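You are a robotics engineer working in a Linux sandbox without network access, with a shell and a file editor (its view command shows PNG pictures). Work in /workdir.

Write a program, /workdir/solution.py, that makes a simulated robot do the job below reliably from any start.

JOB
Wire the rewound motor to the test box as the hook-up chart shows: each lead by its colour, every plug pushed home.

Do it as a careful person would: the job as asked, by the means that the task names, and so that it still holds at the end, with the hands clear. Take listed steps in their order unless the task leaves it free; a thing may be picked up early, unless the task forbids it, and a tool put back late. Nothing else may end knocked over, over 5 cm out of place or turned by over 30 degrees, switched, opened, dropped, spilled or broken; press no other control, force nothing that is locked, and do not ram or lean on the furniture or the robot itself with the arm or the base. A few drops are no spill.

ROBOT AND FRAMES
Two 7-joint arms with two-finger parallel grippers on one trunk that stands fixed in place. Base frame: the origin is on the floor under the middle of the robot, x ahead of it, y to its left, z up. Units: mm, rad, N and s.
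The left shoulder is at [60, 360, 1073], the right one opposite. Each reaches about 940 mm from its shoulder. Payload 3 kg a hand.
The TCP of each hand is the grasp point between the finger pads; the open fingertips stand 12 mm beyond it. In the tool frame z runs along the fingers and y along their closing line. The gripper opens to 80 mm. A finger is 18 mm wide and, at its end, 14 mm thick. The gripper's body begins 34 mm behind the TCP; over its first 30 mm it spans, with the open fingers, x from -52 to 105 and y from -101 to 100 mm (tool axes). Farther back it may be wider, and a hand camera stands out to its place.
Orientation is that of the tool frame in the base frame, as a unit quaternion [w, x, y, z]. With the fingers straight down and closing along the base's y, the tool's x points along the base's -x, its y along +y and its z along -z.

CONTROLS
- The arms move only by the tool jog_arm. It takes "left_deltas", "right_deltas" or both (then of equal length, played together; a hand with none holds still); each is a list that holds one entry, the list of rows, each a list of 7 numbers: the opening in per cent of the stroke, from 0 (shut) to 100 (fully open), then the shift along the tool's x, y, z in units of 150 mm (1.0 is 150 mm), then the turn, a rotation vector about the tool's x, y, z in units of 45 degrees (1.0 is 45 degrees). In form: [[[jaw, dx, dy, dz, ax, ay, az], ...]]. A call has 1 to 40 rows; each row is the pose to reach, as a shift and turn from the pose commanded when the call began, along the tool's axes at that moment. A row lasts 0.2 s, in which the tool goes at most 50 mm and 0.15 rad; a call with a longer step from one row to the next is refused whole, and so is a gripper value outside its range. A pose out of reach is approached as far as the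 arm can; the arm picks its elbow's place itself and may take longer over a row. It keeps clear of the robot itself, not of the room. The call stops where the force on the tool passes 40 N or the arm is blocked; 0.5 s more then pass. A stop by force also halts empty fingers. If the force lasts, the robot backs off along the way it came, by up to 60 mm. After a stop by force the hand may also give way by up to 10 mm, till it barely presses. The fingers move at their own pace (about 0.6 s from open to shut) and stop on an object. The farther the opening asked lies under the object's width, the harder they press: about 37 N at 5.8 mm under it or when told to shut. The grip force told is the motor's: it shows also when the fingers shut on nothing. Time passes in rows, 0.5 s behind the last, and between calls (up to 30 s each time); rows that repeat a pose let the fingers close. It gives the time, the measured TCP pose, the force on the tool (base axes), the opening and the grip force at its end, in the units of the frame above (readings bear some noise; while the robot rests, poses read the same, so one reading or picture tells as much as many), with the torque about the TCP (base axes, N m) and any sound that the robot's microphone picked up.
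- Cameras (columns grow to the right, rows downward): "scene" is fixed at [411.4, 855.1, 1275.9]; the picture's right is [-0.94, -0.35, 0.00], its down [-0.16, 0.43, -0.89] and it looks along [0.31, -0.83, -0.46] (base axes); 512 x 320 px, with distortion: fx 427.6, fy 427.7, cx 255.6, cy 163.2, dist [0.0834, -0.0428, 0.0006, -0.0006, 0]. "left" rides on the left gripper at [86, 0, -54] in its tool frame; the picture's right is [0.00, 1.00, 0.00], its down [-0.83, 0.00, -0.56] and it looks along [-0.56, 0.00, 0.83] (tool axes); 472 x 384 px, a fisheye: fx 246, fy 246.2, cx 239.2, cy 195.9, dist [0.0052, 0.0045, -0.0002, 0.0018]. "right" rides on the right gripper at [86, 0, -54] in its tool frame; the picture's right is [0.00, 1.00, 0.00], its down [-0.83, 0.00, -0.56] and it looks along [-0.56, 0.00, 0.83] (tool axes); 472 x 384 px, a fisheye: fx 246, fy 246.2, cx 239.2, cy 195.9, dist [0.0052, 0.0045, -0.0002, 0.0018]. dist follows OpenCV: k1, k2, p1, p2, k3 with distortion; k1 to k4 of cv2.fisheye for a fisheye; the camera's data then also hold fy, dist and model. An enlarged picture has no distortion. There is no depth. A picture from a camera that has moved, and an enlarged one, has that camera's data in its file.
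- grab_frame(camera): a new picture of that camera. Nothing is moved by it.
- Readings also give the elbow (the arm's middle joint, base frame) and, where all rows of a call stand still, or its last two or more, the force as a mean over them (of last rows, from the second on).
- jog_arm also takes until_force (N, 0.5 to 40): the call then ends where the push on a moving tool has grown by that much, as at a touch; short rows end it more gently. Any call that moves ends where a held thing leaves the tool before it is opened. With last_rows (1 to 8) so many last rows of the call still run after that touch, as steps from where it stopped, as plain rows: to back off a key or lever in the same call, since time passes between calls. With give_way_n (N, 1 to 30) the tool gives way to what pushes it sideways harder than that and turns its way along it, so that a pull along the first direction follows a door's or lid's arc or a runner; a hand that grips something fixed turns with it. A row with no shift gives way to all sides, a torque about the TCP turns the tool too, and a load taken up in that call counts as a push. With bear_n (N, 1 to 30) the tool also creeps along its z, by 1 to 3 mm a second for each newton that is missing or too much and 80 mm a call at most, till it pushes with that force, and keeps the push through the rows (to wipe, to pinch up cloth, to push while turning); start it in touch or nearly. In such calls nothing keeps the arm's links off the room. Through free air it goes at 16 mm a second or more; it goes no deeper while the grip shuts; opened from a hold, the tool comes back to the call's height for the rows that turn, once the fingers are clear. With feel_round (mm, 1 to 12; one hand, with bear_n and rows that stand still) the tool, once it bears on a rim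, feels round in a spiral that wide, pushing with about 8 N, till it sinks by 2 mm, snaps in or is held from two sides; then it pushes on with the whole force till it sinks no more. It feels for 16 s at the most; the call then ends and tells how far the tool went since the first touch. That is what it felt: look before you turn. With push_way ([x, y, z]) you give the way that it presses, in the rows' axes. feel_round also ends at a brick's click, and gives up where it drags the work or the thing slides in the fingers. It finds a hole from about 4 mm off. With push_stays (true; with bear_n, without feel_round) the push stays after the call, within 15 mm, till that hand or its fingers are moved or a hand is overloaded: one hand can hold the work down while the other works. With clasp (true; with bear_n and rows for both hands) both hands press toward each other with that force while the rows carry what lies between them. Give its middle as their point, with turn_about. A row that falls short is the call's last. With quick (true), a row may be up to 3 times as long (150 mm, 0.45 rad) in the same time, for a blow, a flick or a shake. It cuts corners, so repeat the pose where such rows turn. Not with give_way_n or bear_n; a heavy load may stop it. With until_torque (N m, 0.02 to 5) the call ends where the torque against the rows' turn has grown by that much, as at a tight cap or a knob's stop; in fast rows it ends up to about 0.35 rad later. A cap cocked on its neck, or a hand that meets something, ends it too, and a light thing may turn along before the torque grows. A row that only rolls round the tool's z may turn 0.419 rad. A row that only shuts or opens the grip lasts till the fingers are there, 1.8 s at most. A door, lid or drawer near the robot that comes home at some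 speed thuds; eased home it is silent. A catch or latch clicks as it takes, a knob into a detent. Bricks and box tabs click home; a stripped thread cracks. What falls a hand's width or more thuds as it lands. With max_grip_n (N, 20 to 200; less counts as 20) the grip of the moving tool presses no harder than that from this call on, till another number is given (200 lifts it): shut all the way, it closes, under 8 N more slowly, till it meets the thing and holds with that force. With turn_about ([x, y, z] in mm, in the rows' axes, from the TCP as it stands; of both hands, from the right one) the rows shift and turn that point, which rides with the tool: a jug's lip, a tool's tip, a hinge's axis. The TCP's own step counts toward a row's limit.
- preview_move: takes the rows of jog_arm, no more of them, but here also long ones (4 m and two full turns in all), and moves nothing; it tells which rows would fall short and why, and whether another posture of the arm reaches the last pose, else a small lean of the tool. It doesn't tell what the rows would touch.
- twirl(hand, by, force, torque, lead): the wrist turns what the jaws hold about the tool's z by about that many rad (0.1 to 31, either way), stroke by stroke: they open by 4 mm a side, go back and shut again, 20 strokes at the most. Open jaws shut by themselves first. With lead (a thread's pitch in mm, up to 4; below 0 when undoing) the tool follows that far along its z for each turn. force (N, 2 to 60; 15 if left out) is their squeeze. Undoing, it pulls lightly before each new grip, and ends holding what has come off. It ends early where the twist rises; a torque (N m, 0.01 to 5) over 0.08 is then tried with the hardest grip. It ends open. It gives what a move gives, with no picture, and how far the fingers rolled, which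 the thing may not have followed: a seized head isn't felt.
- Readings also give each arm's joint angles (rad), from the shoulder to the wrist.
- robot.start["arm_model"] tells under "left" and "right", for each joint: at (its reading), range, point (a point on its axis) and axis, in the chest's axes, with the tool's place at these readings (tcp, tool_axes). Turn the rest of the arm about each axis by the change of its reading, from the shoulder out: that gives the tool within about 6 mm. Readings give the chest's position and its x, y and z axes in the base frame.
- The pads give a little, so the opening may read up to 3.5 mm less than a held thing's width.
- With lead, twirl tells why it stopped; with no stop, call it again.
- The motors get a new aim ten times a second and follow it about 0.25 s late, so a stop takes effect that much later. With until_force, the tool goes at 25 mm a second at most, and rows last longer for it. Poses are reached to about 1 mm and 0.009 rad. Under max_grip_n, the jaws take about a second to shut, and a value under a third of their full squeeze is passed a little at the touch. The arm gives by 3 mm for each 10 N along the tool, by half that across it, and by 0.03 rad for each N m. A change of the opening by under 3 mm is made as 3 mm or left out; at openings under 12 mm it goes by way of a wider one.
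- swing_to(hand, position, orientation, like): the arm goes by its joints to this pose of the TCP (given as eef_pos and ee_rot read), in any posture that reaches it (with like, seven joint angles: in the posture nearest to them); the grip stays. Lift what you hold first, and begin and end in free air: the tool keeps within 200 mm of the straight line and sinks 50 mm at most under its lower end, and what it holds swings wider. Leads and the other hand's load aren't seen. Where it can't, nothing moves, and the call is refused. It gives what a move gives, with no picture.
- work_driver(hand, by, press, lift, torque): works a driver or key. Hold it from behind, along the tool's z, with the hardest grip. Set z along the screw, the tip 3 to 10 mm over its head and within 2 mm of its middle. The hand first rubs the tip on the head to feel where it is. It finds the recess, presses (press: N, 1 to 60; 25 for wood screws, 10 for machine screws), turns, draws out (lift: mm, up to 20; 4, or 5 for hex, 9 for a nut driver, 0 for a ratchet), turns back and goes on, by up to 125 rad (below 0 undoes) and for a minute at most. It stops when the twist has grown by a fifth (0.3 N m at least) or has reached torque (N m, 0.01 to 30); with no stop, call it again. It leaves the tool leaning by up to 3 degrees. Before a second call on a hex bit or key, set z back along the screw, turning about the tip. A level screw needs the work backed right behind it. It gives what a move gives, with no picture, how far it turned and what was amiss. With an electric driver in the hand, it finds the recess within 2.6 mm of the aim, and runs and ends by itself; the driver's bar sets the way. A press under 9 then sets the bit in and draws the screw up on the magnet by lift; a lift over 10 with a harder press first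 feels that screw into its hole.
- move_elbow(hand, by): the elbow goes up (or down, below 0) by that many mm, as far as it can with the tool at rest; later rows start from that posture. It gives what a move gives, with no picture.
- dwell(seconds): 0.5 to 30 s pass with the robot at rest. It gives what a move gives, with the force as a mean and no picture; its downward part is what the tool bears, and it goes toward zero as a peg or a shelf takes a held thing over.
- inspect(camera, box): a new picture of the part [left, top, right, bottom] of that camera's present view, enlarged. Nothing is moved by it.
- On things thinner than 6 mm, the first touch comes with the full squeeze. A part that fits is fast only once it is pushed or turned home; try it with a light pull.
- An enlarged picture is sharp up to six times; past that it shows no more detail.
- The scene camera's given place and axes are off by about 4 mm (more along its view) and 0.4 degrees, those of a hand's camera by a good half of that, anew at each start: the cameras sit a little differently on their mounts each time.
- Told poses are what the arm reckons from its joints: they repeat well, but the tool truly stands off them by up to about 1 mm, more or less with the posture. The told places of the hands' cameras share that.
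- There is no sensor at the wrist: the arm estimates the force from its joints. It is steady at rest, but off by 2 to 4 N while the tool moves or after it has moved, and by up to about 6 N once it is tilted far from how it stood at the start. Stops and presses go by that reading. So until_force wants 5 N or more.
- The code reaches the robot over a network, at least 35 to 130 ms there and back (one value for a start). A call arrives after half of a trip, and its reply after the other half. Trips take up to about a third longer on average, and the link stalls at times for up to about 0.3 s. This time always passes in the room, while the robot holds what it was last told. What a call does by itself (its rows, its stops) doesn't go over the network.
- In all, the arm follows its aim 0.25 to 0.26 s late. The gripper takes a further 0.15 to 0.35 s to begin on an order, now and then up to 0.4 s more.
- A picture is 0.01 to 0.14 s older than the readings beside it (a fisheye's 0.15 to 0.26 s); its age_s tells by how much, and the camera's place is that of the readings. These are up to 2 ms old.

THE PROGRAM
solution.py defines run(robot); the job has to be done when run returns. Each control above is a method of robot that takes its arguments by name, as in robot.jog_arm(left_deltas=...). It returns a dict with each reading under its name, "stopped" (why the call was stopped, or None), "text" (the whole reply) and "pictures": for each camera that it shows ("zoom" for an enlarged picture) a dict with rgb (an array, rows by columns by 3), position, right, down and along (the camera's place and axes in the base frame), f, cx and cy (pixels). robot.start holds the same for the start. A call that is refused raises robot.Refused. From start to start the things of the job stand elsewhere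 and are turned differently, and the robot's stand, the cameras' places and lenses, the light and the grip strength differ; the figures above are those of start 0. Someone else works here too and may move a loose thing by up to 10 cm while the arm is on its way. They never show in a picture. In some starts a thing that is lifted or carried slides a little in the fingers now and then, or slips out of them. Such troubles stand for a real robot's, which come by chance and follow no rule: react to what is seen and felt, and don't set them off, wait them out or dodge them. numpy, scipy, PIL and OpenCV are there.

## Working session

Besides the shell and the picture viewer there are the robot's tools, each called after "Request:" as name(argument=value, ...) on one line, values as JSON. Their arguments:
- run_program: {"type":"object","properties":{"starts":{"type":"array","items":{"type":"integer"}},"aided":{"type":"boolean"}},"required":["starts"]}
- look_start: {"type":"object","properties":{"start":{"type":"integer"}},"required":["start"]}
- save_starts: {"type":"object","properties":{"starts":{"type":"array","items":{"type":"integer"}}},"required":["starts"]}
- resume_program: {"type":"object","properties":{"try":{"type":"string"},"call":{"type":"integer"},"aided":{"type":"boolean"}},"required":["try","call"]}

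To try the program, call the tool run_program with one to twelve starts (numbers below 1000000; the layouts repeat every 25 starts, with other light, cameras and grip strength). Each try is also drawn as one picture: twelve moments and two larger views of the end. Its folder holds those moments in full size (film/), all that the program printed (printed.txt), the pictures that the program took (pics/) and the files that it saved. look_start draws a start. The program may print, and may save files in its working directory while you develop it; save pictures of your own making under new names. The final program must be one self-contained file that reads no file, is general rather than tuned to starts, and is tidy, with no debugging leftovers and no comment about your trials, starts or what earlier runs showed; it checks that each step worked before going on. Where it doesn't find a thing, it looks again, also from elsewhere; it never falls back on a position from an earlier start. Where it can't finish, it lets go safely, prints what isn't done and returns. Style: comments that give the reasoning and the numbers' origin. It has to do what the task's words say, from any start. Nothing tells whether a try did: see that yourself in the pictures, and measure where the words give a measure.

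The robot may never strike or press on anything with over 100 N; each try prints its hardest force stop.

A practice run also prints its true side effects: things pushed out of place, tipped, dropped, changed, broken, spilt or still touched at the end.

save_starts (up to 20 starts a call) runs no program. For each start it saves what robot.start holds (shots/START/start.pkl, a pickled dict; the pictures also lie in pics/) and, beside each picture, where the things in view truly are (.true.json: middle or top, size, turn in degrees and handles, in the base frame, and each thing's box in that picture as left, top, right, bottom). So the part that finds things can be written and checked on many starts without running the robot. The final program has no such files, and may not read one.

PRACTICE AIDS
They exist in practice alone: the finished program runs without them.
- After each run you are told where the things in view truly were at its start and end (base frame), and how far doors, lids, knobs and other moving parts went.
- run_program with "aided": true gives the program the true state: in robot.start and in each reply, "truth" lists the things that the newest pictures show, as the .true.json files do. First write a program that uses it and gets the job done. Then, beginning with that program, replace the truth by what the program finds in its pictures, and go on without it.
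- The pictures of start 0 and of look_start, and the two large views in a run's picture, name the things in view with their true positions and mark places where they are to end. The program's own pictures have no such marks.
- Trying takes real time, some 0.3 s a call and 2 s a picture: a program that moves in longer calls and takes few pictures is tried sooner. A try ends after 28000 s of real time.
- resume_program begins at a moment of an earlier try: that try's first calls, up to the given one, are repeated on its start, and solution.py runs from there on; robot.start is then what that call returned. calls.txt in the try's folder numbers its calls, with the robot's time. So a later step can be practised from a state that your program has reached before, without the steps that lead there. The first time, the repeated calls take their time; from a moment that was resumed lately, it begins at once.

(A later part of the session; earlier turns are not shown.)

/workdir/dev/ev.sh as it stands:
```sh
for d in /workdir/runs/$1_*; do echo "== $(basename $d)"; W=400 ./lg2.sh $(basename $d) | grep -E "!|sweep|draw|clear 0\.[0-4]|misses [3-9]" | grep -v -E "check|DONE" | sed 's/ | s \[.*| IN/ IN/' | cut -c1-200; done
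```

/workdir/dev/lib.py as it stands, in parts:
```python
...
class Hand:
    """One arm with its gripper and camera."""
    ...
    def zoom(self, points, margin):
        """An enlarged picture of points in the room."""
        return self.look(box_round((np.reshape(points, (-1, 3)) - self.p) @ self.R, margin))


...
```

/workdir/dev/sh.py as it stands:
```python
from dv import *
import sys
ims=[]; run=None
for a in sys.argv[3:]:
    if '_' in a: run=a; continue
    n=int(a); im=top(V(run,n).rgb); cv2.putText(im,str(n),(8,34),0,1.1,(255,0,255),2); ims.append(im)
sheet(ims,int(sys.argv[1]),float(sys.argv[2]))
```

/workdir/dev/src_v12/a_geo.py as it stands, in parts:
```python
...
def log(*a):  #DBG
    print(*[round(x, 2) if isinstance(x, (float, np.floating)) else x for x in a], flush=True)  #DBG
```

Request:
run_program(starts=[13,38,63,26])

```text
start 13: the program ran to its end; ended at 1444 s after 753 calls; force stops 0; side effects: none; picture: runs/076_start13/film.png
truly, at the start (base frame, mm): red test lead middle [583.0, 354.0, 722.0]; red plug middle [549.0, 254.0, 726.0], turned -1.0 degrees; red plug middle [593.0, 249.0, 726.0], turned 161.0 degrees; blue test lead middle [597.0, -288.0, 724.0]; blue plug middle [551.0, -187.0, 726.0], turned 15.0 degrees; blue plug middle [597.0, -188.0, 726.0], turned -166.0 degrees; yellow test lead middle [695.0, 356.0, 722.0]; yellow plug middle [654.0, 259.0, 726.0], turned -7.0 degrees; yellow plug middle [697.0, 251.0, 726.0], turned 161.0 degrees; black test lead middle [662.0, -286.0, 723.0]; black plug middle [648.0, -187.0, 726.0], turned 176.0 degrees; black plug middle [690.0, -180.0, 726.0], turned 173.0 degrees; green test lead middle [832.0, 403.0, 722.0]; green plug middle [768.0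, 319.0, 726.0], turned -20.0 degrees; green plug middle [808.0, 300.0, 726.0], turned 148.0 degrees; white test lead middle [820.0, -293.0, 723.0]
truly, at the end (base frame, mm): red test lead middle [739.0, 154.0, 789.0]; red plug middle [762.0, 110.0, 772.0], turned 160.0 degrees; red plug middle [647.0, 150.0, 772.0], turned -43.0 degrees; blue test lead middle [727.0, 41.0, 835.0]; blue plug middle [647.0, 110.0, 772.0], turned 44.0 degrees; blue plug middle [762.0, -50.0, 772.0], turned 15.0 degrees; yellow test lead middle [709.0, 12.0, 821.0]; yellow plug middle [762.0, 30.0, 772.0], turned 158.0 degrees; yellow plug middle [647.0, 70.0, 772.0], turned 12.0 degrees; black test lead middle [747.0, 14.0, 815.0]; black plug middle [647.0, 30.0, 772.0], turned 7.0 degrees; black plug middle [762.0, 70.0, 772.0], turned 20.0 degrees; green test lead middle [714.0, 89.0, 818.0]; green plug middle [762.0, 150.0, 772.0], turned 149.0 degrees; green plug middle [647.0, -10.0, 772.0], turned -77.0 degrees; white test lead middle [732.0, -62.0, 789.0]
poke 0.0 0 [-0.14  0.18 -4.23] [-0.9 -0.6  3.9]
   steepen 0
   press 14 0 [ -0.16   0.11 -10.68] [ 0.2 -1.9 10.7] 11.2
   press 18 0 [ -0.28   0.06 -12.56] [-0.4 -0.4 16.7] 11.2
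    heard: snap
   press 20 1 [ -0.58  -0.04 -14.76] [-3.3 -2.7 15. ] 11.2
   press 22 2 [ -0.89  -0.14 -16.24] [-0.8 -0.6 21.9] 11.2
   press 24 3 [ -1.72  -0.04 -16.89] [-1.8 -0.5 22.1] 11.2
   DATA right 0 sized [ -2.24  -0.07 -18.18] touch [ -1.72  -0.04 -16.89] leap 4.08
   picture 146 right t 1315.2
   SEAT 146 0 5 646.9 -49.24 756.98 16.89
===== red 0 True
   picture 147 left t 1339.8
   picture 148 left t 1341.6
search red [692.75 264.03 724.5 ] [<red [692.7 263.4 724.5] yaw 131 dip -0 s 0.95>]
   pick left <red [692.7 263.4 724.5] yaw 131 dip -0 s 0.95> <grip -90 skew 0 open 26>
   picture 149 left t 1353.6
   close <red [688.3 259.5 724.5] yaw 131 dip -0 s 0.95>
   picture 150 left t 1356.3
   close <red [688.3 259.5 724.5] yaw 131 dip -0 s 0.95>
   gripped 11.2 z 0.1 [-0.47  1.02  0.68  1.72 -0.91  0.75 -3.3 ]
   prior [-39.16  -0.     7.6 ] [-1.  0.  0.]
   picture 151 left t 1375.6
   picture 152 left t 1377.5
   picture 153 left t 1379.7
   held [ 2.27 -2.95  0.01  1.85  0.36 -0.  ] q 3.33 tip [-41.41   2.74   6.48]
   picture 154 left t 1383.2
   socket [1.48 1.24 0.98] clear 0.56
   stopped left [639.6 146.3 798.4] stopped in row 14 (left hand): the force on the tool changed by as much as was asked; the commanded pose now lies on the row's line, as far along as the tool got [ 1.   2.2 -2.3]
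   picture 155 left t 1388.5
   held [ 0.26  0.12  0.01 -0.02  0.02 -0.  ] q 2.5 tip [-41.67   2.6    6.48]
   hole touch [-1.06  0.07 -2.51] tip moved [-0.   -0.14 -0.26] tilt [-0. -0. -1.] reach 39.9
   poke 0.0 0 [ 0.38 -0.04 -4.48] [-0.6 -0.6  3.3]
   steepen 0
   press 14 0 [  0.13  -0.07 -11.31] [-0.8 -1.  12.6] 11.2
   press 18 0 [  0.31   0.04 -12.07] [-0.9  0.9 16.9] 11.2
    heard: snap
   press 20 1 [  0.    -0.02 -15.58] [-1.4  1.1 12.9] 11.2
   press 22 2 [ -0.31   0.03 -17.16] [-0.7  0.4 21.8] 11.2
   DATA left 0 sized [ -1.36   0.1  -19.67] touch [ -0.31   0.03 -17.16] leap 4.27
   picture 156 left t 1411.1
   SEAT 156 0 0 648.26 147.52 756.97 17.18
   picture 157 right t 1435.5
   picture 158 right t 1437.3
check [ 0.05  0.02 -0.05  0.16 -0.04  0.16 -0.32 -0.29  0.01 -0.45  0.26 -0.31] [-0.11 -0.09 -0.15  0.13 -0.06  0.17 -0.18 -0.34 -0.14 -0.43  0.14 -0.26] [0, 0]
All twelve plugs have snapped home.
DONE 12 [[1, 1, 1, 1, 1, 1], [1, 1, 1, 1, 1, 1]] 1438.9 1443.5

start 38: the program ran to its end; ended at 1258 s after 688 calls; force stops 0; side effects: none; picture: runs/076_start38/film.png
truly, at the start (base frame, mm): red test lead middle [583.0, 354.0, 722.0]; red plug middle [549.0, 255.0, 726.0], turned -1.0 degrees; red plug middle [593.0, 250.0, 726.0], turned 161.0 degrees; blue test lead middle [597.0, -288.0, 724.0]; blue plug middle [551.0, -187.0, 726.0], turned 15.0 degrees; blue plug middle [597.0, -188.0, 726.0], turned -166.0 degrees; yellow test lead middle [695.0, 356.0, 722.0]; yellow plug middle [654.0, 259.0, 726.0], turned -7.0 degrees; yellow plug middle [697.0, 251.0, 726.0], turned 161.0 degrees; black test lead middle [662.0, -286.0, 723.0]; black plug middle [648.0, -187.0, 726.0], turned 176.0 degrees; black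 plug middle [690.0, -180.0, 726.0], turned 173.0 degrees; green test lead middle [832.0, 403.0, 722.0]; green plug middle [768.0, 320.0, 726.0], turned -20.0 degrees; green plug middle [808.0, 301.0, 726.0], turned 148.0 degrees; white test lead middle [820.0, -292.0, 723.0]
truly, at the end (base frame, mm): red test lead middle [738.0, 153.0, 789.0]; red plug middle [762.0, 110.0, 772.0], turned 156.0 degrees; red plug middle [647.0, 150.0, 772.0], turned -47.0 degrees; blue test lead middle [721.0, 36.0, 838.0]; blue plug middle [762.0, -50.0, 772.0], turned 20.0 degrees; blue plug middle [647.0, 110.0, 772.0], turned -98.0 degrees; yellow test lead middle [722.0, 54.0, 844.0]; yellow plug middle [762.0, 30.0, 772.0], turned 164.0 degrees; yellow plug middle [647.0, 70.0, 772.0], turned 6.0 degrees; black test lead middle [747.0, 15.0, 817.0]; black plug middle [647.0, 30.0, 772.0], turned 30.0 degrees; black plug middle [762.0, 70.0, 772.0], turned 17.0 degrees; green test lead middle [722.0, 75.0, 832.0]; green plug middle [762.0, 150.0, 772.0], turned 152.0 degrees; green plug middle [647.0, -10.0, 772.0], turned -78.0 degrees; white test lead middle [713.0, -52.0, 788.0]
ved [-0.11  0.27  0.52] tilt [ 0. -0. -1.] reach 39.5
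   poke 0.0 0 [-0.16  0.16 -4.39] [-3.2 -1.6  2.2]
   steepen 0
   press 14 0 [ -0.27  -0.1  -10.56] [-3.  -1.5  9.9] 11.2
   press 18 0 [ -0.37  -0.29 -13.96] [-1.9  0.9 17. ] 11.2
    heard: snap
   press 20 1 [ -0.37  -0.14 -15.86] [-2.8 -1.6 15.6] 11.2
   press 22 2 [ -0.78  -0.29 -16.04] [-1.2  0.5 24.2] 11.2
   DATA right 0 sized [ -1.41  -0.33 -17.64] touch [ -0.78  -0.29 -16.04] leap 5.3
   picture 135 right t 1134.1
   SEAT 135 0 5 643.16 -50.05 761.96 15.99
===== red 0 True
   picture 136 left t 1158.2
   picture 137 left t 1159.9
search red [686.03 258.37 725.5 ] [<red [686.2 258.  725.5] yaw 133 dip -0 s 0.95>]
   pick left <red [686.2 258.  725.5] yaw 133 dip -0 s 0.95> <grip -90 skew 0 open 26>
   picture 138 left t 1171.1
   close <red [686.2 258.  725.5] yaw 133 dip -0 s 0.94>
   picture 139 left t 1173.7
   close <red [685.5 257.3 725.5] yaw 133 dip -0 s 0.96>
   gripped 11.2 z -0.4 [-0.45  0.99  0.66  1.74 -0.89  0.73 -3.27]
   prior [-37.89  -0.     7.16] [-1. -0.  0.]
   picture 140 left t 1193.2
   picture 141 left t 1195.0
   picture 142 left t 1196.9
   held [-1.41 -2.   -1.09  1.63  0.22  0.  ] q 3.75 tip [-36.46   1.86   7.25]
   picture 143 left t 1200.1
   socket [-1.89  0.3   3.44] clear 0.52
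   stopped left [639.1 145.7 796.4] stopped in row 14 (left hand): the force on the tool changed by as much as was asked; the commanded pose now lies on the row's line, as far along as the tool got [-0.4 -1.5 -0.1]
   picture 144 left t 1205.1
   held [-0.12 -0.43  0.1  -0.04 -0.2   0.01] q 2.44 tip [-36.34   2.41   7.17]
   hole touch [-1.23  0.03 -2.62] tip moved [0.08 0.55 0.13] tilt [-0.  0. -1.] reach 36.9
   poke 0.0 0 [-0.34  0.75 -4.12] [-0.2  1.9  5.7]
   steepen 12
   press 14 0 [ -1.46   0.57 -11.1 ] [-5.5  3.1 11.7] 11.2
   press 18 0 [ -1.17   0.71 -14.37] [-4.3  4.6 14.8] 11.2
    heard: snap
   press 20 1 [ -1.13   0.8  -16.57] [-1.   2.6 17.9] 11.2
   press 22 2 [ -0.83   0.8  -16.64] [-2.1  2.9 22.7] 11.2
   DATA left 0 sized [ -2.06   0.84 -19.26] touch [ -0.83   0.8  -16.64] leap 5.47
   picture 145 left t 1226.8
   SEAT 145 0 0 647.95 148.57 760.32 17.4
   picture 146 right t 1250.5
   picture 147 right t 1252.1
check [ 0.04  0.08 -0.15  0.12  0.    0.24 -0.21 -0.35 -0.27 -0.49  0.26 -0.15] [-0.03 -0.14 -0.2   0.15 -0.1   0.18 -0.21 -0.39 -0.25 -0.4   0.13 -0.17] [0, 0]
All twelve plugs have snapped home.
DONE 12 [[1, 1, 1, 1, 1, 1], [1, 1, 1, 1, 1, 1]] 1253.7 1258.1

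start 63: the program ran to its end; ended at 1284 s after 718 calls; force stops 0; side effects: none; picture: runs/076_start63/film.png
truly, at the start (base frame, mm): red test lead middle [583.0, 354.0, 722.0]; red plug middle [549.0, 255.0, 726.0], turned -1.0 degrees; red plug middle [593.0, 250.0, 726.0], turned 161.0 degrees; blue test lead middle [597.0, -288.0, 724.0]; blue plug middle [551.0, -187.0, 726.0], turned 15.0 degrees; blue plug middle [597.0, -188.0, 726.0], turned -166.0 degrees; yellow test lead middle [695.0, 356.0, 722.0]; yellow plug middle [654.0, 259.0, 726.0], turned -7.0 degrees; yellow plug middle [697.0, 251.0, 726.0], turned 161.0 degrees; black test lead middle [662.0, -286.0, 723.0]; black plug middle [648.0, -187.0, 726.0], turned 176.0 degrees; black plug middle [690.0, -180.0, 726.0], turned 173.0 degrees; green test lead middle [832.0, 403.0, 722.0]; green plug middle [768.0, 320.0, 726.0], turned -20.0 degrees; green plug middle [808.0, 301.0, 726.0], turned 148.0 degrees; white test lead middle [820.0, -292.0, 723.0]
truly, at the end (base frame, mm): red test lead middle [738.0, 154.0, 789.0]; red plug middle [762.0, 110.0, 772.0], turned 160.0 degrees; red plug middle [647.0, 150.0, 772.0], turned -49.0 degrees; blue test lead middle [705.0, 9.0, 812.0]; blue plug middle [647.0, 110.0, 772.0], turned 99.0 degrees; blue plug middle [762.0, -50.0, 772.0], turned 8.0 degrees; yellow test lead middle [725.0, 57.0, 852.0]; yellow plug middle [762.0, 30.0, 772.0], turned 167.0 degrees; yellow plug middle [647.0, 70.0, 772.0], turned 2.0 degrees; black test lead middle [735.0, 21.0, 832.0]; black plug middle [762.0, 70.0, 772.0], turned 8.0 degrees; black plug middle [647.0, 30.0, 772.0], turned -150.0 degrees; green test lead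 middle [713.0, 94.0, 819.0]; green plug middle [762.0, 150.0, 772.0], turned 147.0 degrees; green plug middle [647.0, -10.0, 772.0], turned -74.0 degrees; white test lead middle [735.0, -59.0, 787.0]
0.0 0 [ 0.81 -0.17 -4.08] [-1.4 -0.8  3.6]
   steepen 0
   press 14 0 [  0.69  -0.19 -10.47] [-0.3 -1.9 10.9] 11.0
   press 18 0 [  0.27  -0.29 -11.73] [ 1.4 -1.  17.8] 11.0
   press 20 1 [ -0.13  -0.12 -14.43] [-1.7 -1.  16. ] 11.0
    heard: snap
   press 22 2 [ -0.69  -0.32 -16.71] [-3.  -2.3 16.9] 11.0
   press 24 3 [ -1.    -0.22 -18.79] [-3.  -1.8 20.6] 11.0
   DATA right 0 sized [ -0.51  -0.31 -17.73] touch [ -1.    -0.22 -18.79] leap 4.98
   picture 139 right t 1163.0
   SEAT 139 0 5 647.37 -54.42 761.02 18.78
===== red 0 True
   picture 140 left t 1187.0
   picture 141 left t 1188.6
search red [692.03 261.01 724.7 ] [<red [692.  260.4 724.7] yaw 131 dip -0 s 0.95>]
   pick left <red [692.  260.4 724.7] yaw 131 dip -0 s 0.95> <grip -90 skew 0 open 26>
   picture 142 left t 1200.2
   close <red [690.4 259.1 724.7] yaw 131 dip -0 s 0.95>
   picture 143 left t 1202.8
   close <red [690.7 259.3 724.7] yaw 131 dip -0 s 0.93>
   gripped 11.4 z -0.1 [-0.46  1.02  0.68  1.71 -0.9   0.75 -3.31]
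   prior [-39.16  -0.     7.4 ] [-1. -0.  0.]
   picture 144 left t 1221.6
   picture 145 left t 1223.2
   picture 146 left t 1225.0
   held [ 6.49 -0.63 -0.6   0.48  0.52  0.  ] q 3.69 tip [-45.65   0.3    7.7 ]
   picture 147 left t 1228.1
   socket [-0.53  3.88  0.45] clear 0.71
   stopped left [639.9 146.1 802. ] stopped in row 15 (left hand): the force on the tool changed by as much as was asked; the commanded pose now lies on the row's line, as far along as the tool got [-0.5 -0.9 -0.6]
   picture 148 left t 1233.3
   held [-0.45  0.27  0.94  0.15 -0.1   0.  ] q 2.5 tip [-45.18   0.08   6.67]
   hole touch [-0.91  0.08 -2.26] tip moved [ 1.04 -0.23  0.45] tilt [ 0.  0. -1.] reach 43.3
   poke 0.0 0 [ 0.77 -0.21 -4.27] [-0.1  0.6  2.2]
   steepen 0
   press 14 0 [  0.39  -0.23 -10.9 ] [ 1.6  0.5 12.2] 11.4
   press 18 0 [  0.49  -0.29 -12.8 ] [ 1.3  0.6 15.1] 11.4
    heard: snap
   press 20 1 [  0.16  -0.33 -15.98] [-0.4  2.2 13.9] 11.4
   press 22 2 [ -0.33  -0.43 -18.85] [-2.6  3.  16.7] 11.4
   DATA left 0 sized [ -1.24  -0.35 -21.11] touch [ -0.33  -0.43 -18.85] leap 5.08
   picture 149 left t 1254.4
   SEAT 149 0 0 648.17 149.48 756.89 19.09
   picture 150 right t 1276.8
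   picture 151 right t 1278.4
check [-0.09 -0.1  -0.21  0.07 -0.13  0.08 -0.34 -0.41 -0.06 -0.53 -0.17 -0.23] [-0.19 -0.22 -0.28  0.13 -0.13  0.07 -0.31 -0.43 -0.23 -0.55  0.04 -0.23] [0, 0]
All twelve plugs have snapped home.
DONE 12 [[1, 1, 1, 1, 1, 1], [1, 1, 1, 1, 1, 1]] 1279.9 1284.4

start 26: the program ran to its end; ended at 1306 s after 708 calls; force stops 0; side effects: none; picture: runs/076_start26/film.png
truly, at the start (base frame, mm): red test lead middle [592.0, 137.0, 722.0]; red plug middle [612.0, 34.0, 726.0], turned -164.0 degrees; red plug middle [653.0, 51.0, 726.0], turned -170.0 degrees; blue test lead middle [664.0, -481.0, 723.0]; blue plug middle [631.0, -381.0, 726.0], turned 176.0 degrees; blue plug middle [675.0, -376.0, 726.0], turned 118.0 degrees; yellow test lead middle [758.0, 171.0, 722.0]; yellow plug middle [713.0, 76.0, 726.0], turned -9.0 degrees; yellow plug middle [756.0, 66.0, 726.0], turned 159.0 degrees; black test lead middle [749.0, -466.0, 723.0]; black plug middle [737.0, -362.0, 726.0], turned 164.0 degrees; black plug middle [780.0, -366.0, 726.0], turned 4.0 degrees; green test lead middle [869.0, 185.0, 722.0]; green plug middle [813.0, 96.0, 726.0], turned -14.0 degrees; green plug middle [854.0, 81.0, 726.0], turned 154.0 degrees; white test lead middle [814.0, -512.0, 723.0]
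truly, at the end (base frame, mm): red test lead middle [787.0, -45.0, 789.0]; red plug middle [812.0, -90.0, 772.0], turned 152.0 degrees; red plug middle [697.0, -50.0, 772.0], turned -46.0 degrees; blue test lead middle [778.0, -156.0, 832.0]; blue plug middle [812.0, -250.0, 772.0], turned 21.0 degrees; blue plug middle [697.0, -90.0, 772.0], turned -88.0 degrees; yellow test lead middle [774.0, -176.0, 829.0]; yellow plug middle [812.0, -170.0, 772.0], turned 154.0 degrees; yellow plug middle [697.0, -130.0, 772.0], turned 9.0 degrees; black test lead middle [765.0, -151.0, 838.0]; black plug middle [812.0, -130.0, 772.0], turned 20.0 degrees; black plug middle [697.0, -170.0, 772.0], turned 172.0 degrees; green test lead middle [771.0, -122.0, 833.0]; green plug middle [812.0, -50.0, 772.0], turned 169.0 degrees; green plug middle [697.0, -210.0, 772.0], turned -93.0 degrees; white test lead middle [761.0, -236.0, 859.0]
0.18  0.36 -0.09] tilt [-0. -0. -1.] reach 42.1
   poke 0.0 0 [ 0.24  0.05 -4.39] [-3.6 -0.5  3.2]
   steepen 0
   press 14 0 [  0.54  -0.   -12.88] [-3.1 -1.4 10.8] 11.4
    heard: snap
   press 18 0 [  0.58  -0.14 -16.07] [-3.6 -1.3 11.5] 11.4
   press 20 1 [  0.21  -0.25 -16.95] [-3.8 -1.3 21.1] 11.4
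   DATA right 0 sized [  0.27  -0.25 -16.8 ] touch [  0.21  -0.25 -16.95] leap 7.08
   picture 135 right t 1182.9
   SEAT 135 0 5 693.84 -250.79 762.86 17.31
===== red 0 True
   picture 136 left t 1206.5
   picture 137 left t 1208.1
search red [739.32  51.47 724.9 ] [<red [739.3  50.3 724.9] yaw 135 dip -0 s 0.92>]
   pick left <red [739.3  50.3 724.9] yaw 135 dip -0 s 0.92> <grip -90 skew 15 open 31>
   picture 138 left t 1220.0
   close <red [741.6  52.5 724.9] yaw 135 dip -0 s 0.95>
   picture 139 left t 1222.6
   close <red [741.5  52.5 724.9] yaw 135 dip -0 s 0.97>
   gripped 11.4 z -0.4 [ 0.38  1.15  0.07  1.13 -0.08  0.87 -3.2 ]
   prior [-38.54   0.     7.1 ] [-1.  0.  0.]
   picture 140 left t 1241.0
   picture 141 left t 1242.6
   picture 142 left t 1244.5
   held [-3.66  0.3   1.64  1.39 -0.15  0.  ] q 3.65 tip [-34.87  -0.17   4.59]
   picture 143 left t 1247.6
   socket [3.27 0.29 6.9 ] clear 0.61
   stopped left [688.6 -55.4 797.9] stopped in row 15 (left hand): the force on the tool changed by as much as was asked; the commanded pose now lies on the row's line, as far along as the tool got [ 1.2 -3.2  2. ]
   picture 144 left t 1252.6
   held [ 0.9   0.41  0.06 -0.06 -0.51  0.  ] q 2.52 tip [-35.77  -0.26   4.54]
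   hole touch [-1.48 -0.04 -3.52] tip moved [ 0.02 -0.09 -0.9 ] tilt [-0.    0.01 -1.  ] reach 39.0
   poke 0.0 0 [ 0.33 -0.14 -4.43] [-1.3 -0.5  3.1]
   steepen 0
   press 14 0 [  0.13  -0.1  -11.  ] [ 0.1 -0.4 10.7] 11.4
   press 18 0 [ -0.07   0.06 -11.98] [-1.  -0.2 18.4] 11.4
   press 20 1 [ -0.07   0.1  -11.99] [-0.7 -0.4 19. ] 11.4
    heard: snap
   press 22 2 [  0.33   0.26 -15.99] [-5.6  2.9 10.3] 11.4
   press 24 3 [ -0.97   0.26 -19.04] [-5.8  2.1 22.7] 11.4
   DATA left 0 sized [ -2.46   0.22 -22.56] touch [ -0.97   0.26 -19.04] leap 4.0
   picture 145 left t 1279.2
   SEAT 145 0 0 695.17 -49.79 762.28 19.26
   picture 146 left t 1297.9
   picture 147 left t 1299.3
check [-0.23 -0.25 -0.15  0.18  0.14  0.17 -0.33 -0.41  0.14 -0.36  0.06 -0.18] [-0.14 -0.25 -0.18  0.11 -0.03  0.17 -0.28 -0.43 -0.01 -0.4  -0.1  -0.2 ] [0, 0]
All twelve plugs have snapped home.
DONE 12 [[1, 1, 1, 1, 1, 1], [1, 1, 1, 1, 1, 1]] 1305.3 1306.1
```

```bash
cd /workdir/dev; ./ev.sh 076; W=170 ./lg2.sh 076_start13 | grep -A14 -m1 "white"; python3 sh.py 6 0.5 076_start13 $(grep SEAT ../runs/076_start13/printed.txt | awk '{print $2}')
```

```text
== 076_start13
== 076_start26
[57] red 1 False IN left clear 0.68 misses 3 press 22 err [-0.04 0.01 -15.98] leap 5.49 reach 43.0 | SEAT 67 1 1 806.76 -89.47 758.76 15.83 | 
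== 076_start38
[91] blue 1 False IN right clear 0.38,0.63 misses 0 press 22 err [0.93 -0.13 -15.25] leap 5.18 reach 43.9 | SEAT 102 1 5 758.84 -52.61 762.74 15.1 | 
== 076_start63
[109] blue 0 True IN right clear 0.63 misses 7 press 24 err [0.15 0.35 -19.03] leap 5.89 reach 42.5 | SEAT 119 0 1 647.49 105.82 761.34 19.08 | 
[76] white 1 False | s [<[764 -209 724] yaw 113 s 0.96>, <[805 -193 724] yaw 112 s 0.94>] | pick right <white [764 -209 724] yaw 113 s 0.96> <grip 44 skew -15 open 31> | 
[86] white 0 False | s [<[680 -282 724] yaw -116 s 0.89>] | ready right (<white [680 -282 724] yaw -116 s 0.89>, <grip -90 skew 0 open 26>) | 
[88] green 1 False | s [<[771 325 724] yaw -116 s 0.94>, <[811 306 724] yaw -114 s 0.92>] | pick left <green [771 325 724] yaw -116 s 0.94> <grip 44 skew 15 open 31> | re
[98] green 0 False | s [<[718 302 724] yaw 115 s 0.92>] | ready left (<green [718 302 724] yaw 115 s 0.92>, <grip -90 skew 15 open 31>) | 
[100] blue 1 False | s [<[609 -163 724] yaw 151 s 0.93>, <[574 -195 724] yaw 154 s 0.92>] | pick right <blue [609 -163 724] yaw 151 s 0.93> <grip 44 skew 0 open 26> | res
[110] blue 0 False | s [<[786 -228 724] yaw -111 s 0.88>] | move to <blue [652 -216 724] yaw -124 s 1.00> | pick right <blue [786 -228 724] yaw -111 s 0.88> <grip 90 skew
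[114] blue 0 False | s [<[674 -201 724] yaw -149 s 0.92>] | ready right (<blue [674 -201 724] yaw -149 s 0.92>, <grip -90 skew 0 open 26>) | 
[116] blue 0 True | s [<[674 -202 724] yaw -149 s 0.93>] | pick right <blue [674 -202 724] yaw -149 s 0.93> <grip -90 skew 0 open 26> | IN right clear 0.64 misses 0 press
[126] green 0 True | s [<[717 302 724] yaw 115 s 0.94>] | pick left <green [717 302 724] yaw 115 s 0.94> <grip -90 skew 15 open 31> | IN left clear 0.57 misses 0 press 24
[136] white 0 True | s [<[685 -268 724] yaw -115 s 0.97>] | pick right <white [685 -268 724] yaw -115 s 0.97> <grip -90 skew 0 open 26> | IN right clear 0.64 misses 0 pre
[146] red 0 True | s [<[692 263 724] yaw 131 s 0.95>] | pick left <red [692 263 724] yaw 131 s 0.95> <grip -90 skew 0 open 26> | IN left clear 0.56 misses 0 press 22 err 
    [158] ! check [0.05 0.02 -0.05 0.16 -0.04 0.16 -0.32 -0.29 0.01 -0.45 0.26 -0.31] [-0.11 -0.09 -0.15 0.13 -0.06 0.17 -0.18 -0.34 -0.14 -0.43 0.14 -0.26] [0, 0] All tw
    [158] ! DONE 12 [[1, 1, 1, 1, 1, 1], [1, 1, 1, 1, 1, 1]] 1438.9 1443.5 
```

View /workdir/dev/m1.png

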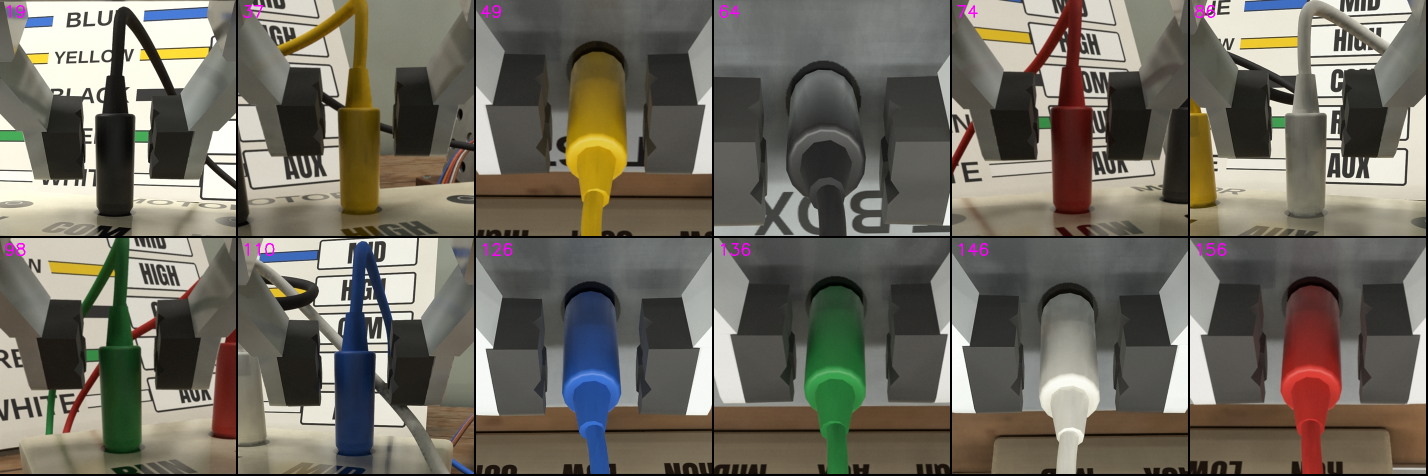

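```bash
cd /workdir/dev; cat > e40.py <<'E'


def run(robot):
    hand = Hand(robot, "right")
    hole = np.array([761.5, -10, 758.5])
    hand.zoom([hole, hole + 42 * Z], 22)
    log("   SEAT", Hand.count, 1, 4, *hole.round(2), 16)
E
python3 build.py e40.py; grep SEAT ../runs/076_start13/printed.txt; grep -n "^def climb" -A16 src/a_geo.py; grep -n "def emptiness" -A16 src/*.py | cut -c1-170
```

```text
1840 lines
   SEAT 19 1 2 763.73 69.42 761.47 19.46
   SEAT 37 1 3 764.92 31.85 761.11 16.53
   SEAT 49 0 2 648.16 67.64 756.41 18.64
   SEAT 64 0 3 647.47 31.26 750.55 17.61
   SEAT 74 1 1 765.22 111.67 760.87 16.98
   SEAT 86 1 4 764.31 -10.15 761.79 16.88
   SEAT 98 1 0 765.05 151.79 761.04 16.93
   SEAT 110 1 5 763.51 -50.5 761.73 18.25
   SEAT 126 0 1 644.93 111.07 760.98 16.23
   SEAT 136 0 4 648.2 -12.43 756.99 16.94
   SEAT 146 0 5 646.9 -49.24 756.98 16.89
   SEAT 156 0 0 648.26 147.52 756.97 17.18
src/c_bench.py:47:def emptiness(view, socket):
src/c_bench.py-48-    """Near 1 if a socket's collar is seen whole, 0.5 at most if a plug hides its far side."""
src/c_bench.py-49-    away = np.degrees(np.arctan2(*(socket - view.eye)[1::-1]))
src/c_bench.py-50-    arcs = heading(away + np.add.outer([0, 180], np.linspace(-40, 40, 9)))
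src/c_bench.py-51-    centres = socket + grid(-7, 7.1, -7, 7.1, 0, 1.0).reshape(-1, 1, 1, 3)
src/c_bench.py-52-    # The box's top is light in every channel and the collar dark in every one; a coloured lead passes for neither.
src/c_bench.py-53-    outer, inner = (view.sample(brightness(channel(view.rgb, -1, keepdims=True)), centres + (SOCKET_RADIUS + way) * arcs)
src/c_bench.py-54-                    for channel, way in ((np.min, 1.7), (np.max, -1.7)))
src/c_bench.py-55-    # The collar is less than half as bright as the box's top, which makes a step of 0.8.
src/c_bench.py-56-    return np.clip((outer - inner) / 0.8, -1, 1).mean(2).min(1).max()
src/c_bench.py-57-
src/c_bench.py-58-
src/c_bench.py-59-def box_distance(points, low, high):
src/c_bench.py-60-    d = np.maximum(np.subtract(low, points), np.subtract(points, high))
src/c_bench.py-61-    return norm(np.maximum(d, 0)) + np.minimum(d.max(-1), 0)
src/c_bench.py-62-
src/c_bench.py-63-
```

Request:
resume_program(try="072_start13", call=352)

```text
start 13: the program ran to its end; ended at 695 s after 1 calls; force stops 0; side effects: test yellow lead is still touched; test white lead is still touched; picture: runs/077_start13/film.png
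truly, at the start (base frame, mm): red test lead middle [583.0, 354.0, 722.0]; red plug middle [549.0, 254.0, 726.0], turned -1.0 degrees; red plug middle [593.0, 249.0, 726.0], turned 161.0 degrees; blue test lead middle [597.0, -288.0, 724.0]; blue plug middle [551.0, -187.0, 726.0], turned 15.0 degrees; blue plug middle [597.0, -188.0, 726.0], turned -166.0 degrees; yellow test lead middle [695.0, 356.0, 722.0]; yellow plug middle [654.0, 259.0, 726.0], turned -7.0 degrees; yellow plug middle [697.0, 251.0, 726.0], turned 161.0 degrees; black test lead middle [662.0, -286.0, 723.0]; black plug middle [648.0, -187.0, 726.0], turned 176.0 degrees; black plug middle [690.0, -180.0, 726.0], turned 173.0 degrees; green test lead middle [832.0, 403.0, 722.0]; green plug middle [768.0, 319.0, 726.0], turned -20.0 degrees; green plug middle [808.0, 300.0, 726.0], turned 148.0 degrees; white test lead middle [820.0, -293.0, 723.0]
truly, at the end (base frame, mm): red test lead middle [789.0, 160.0, 757.0]; red plug middle [762.0, 110.0, 772.0], turned 152.0 degrees; red plug middle [690.0, 265.0, 726.0], turned -140.0 degrees; blue test lead middle [681.0, -227.0, 722.0]; blue plug middle [571.0, -196.0, 726.0], turned -122.0 degrees; blue plug middle [607.0, -164.0, 726.0], turned -120.0 degrees; yellow test lead middle [709.0, 48.0, 859.0]; yellow plug middle [762.0, 30.0, 772.0], turned 157.0 degrees; yellow plug middle [647.0, 70.0, 772.0], turned 0.0 degrees; black test lead middle [746.0, 24.0, 794.0]; black plug middle [647.0, 30.0, 772.0], turned 46.0 degrees; black plug middle [762.0, 70.0, 772.0], turned 10.0 degrees; green test lead middle [832.0, 403.0, 722.0]; green plug middle [768.0, 319.0, 726.0], turned -20.0 degrees; green plug middle [808.0, 300.0, 726.0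], turned 148.0 degrees; white test lead middle [734.0, -114.0, 766.0]
   picture 1 right t 695.2
   SEAT 1 1 4 761.5 -10.0 758.5 16
```

```bash
cd /workdir/dev; cp solution_v12_final.py ../solution.py; python3 sh.py 3 1 077_start13 1 076_start13 86 64; grep -n "^def climb" -A14 src/*.py | cut -c1-160;  grep -n "^def brightness" -A6 src/*.py | cut -c1-160
```

```text
src/d_plugs.py:51:def climb(score, start, spread, rounds=14, count=120):
src/d_plugs.py-52-    """Seeks the highest score near `start`, by random tries whose scatter shrinks round the best."""
src/d_plugs.py-53-    rng = np.random.default_rng(0)
src/d_plugs.py-54-    best, spread = np.array(start, float), np.array(spread, float)
src/d_plugs.py-55-    cover = np.diag(spread ** 2)
src/d_plugs.py-56-    for _ in range(rounds):
src/d_plugs.py-57-        tries = rng.multivariate_normal(best, cover, count, method="cholesky")
src/d_plugs.py-58-        tries[0] = best
src/d_plugs.py-59-        top = tries[np.argsort(-score(tries))[:count // 8]]
src/d_plugs.py-60-        cover = 0.4 * cover + 0.6 * (top - best).T @ (top - best) / len(top)
src/d_plugs.py-61-        best = top[:len(top) // 2].mean(0)
src/d_plugs.py-62-    return best, float(score(best[None])[0])
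src/d_plugs.py-63-
src/d_plugs.py-64-
src/d_plugs.py-65-def pointing(yaw, dip):
src/c_bench.py:13:def brightness(rgb):
src/c_bench.py-14-    """Log brightness: its differences do not depend on the exposure."""
src/c_bench.py-15-    return np.log(rgb.astype(np.float32).mean(-1) + 8)
src/c_bench.py-16-
src/c_bench.py-17-
src/c_bench.py-18-def find_sockets(view, z):
src/c_bench.py-19-    """Finds the grid of twelve dark discs near height z. Gives its origin, its yaw and how well it fits."""
```

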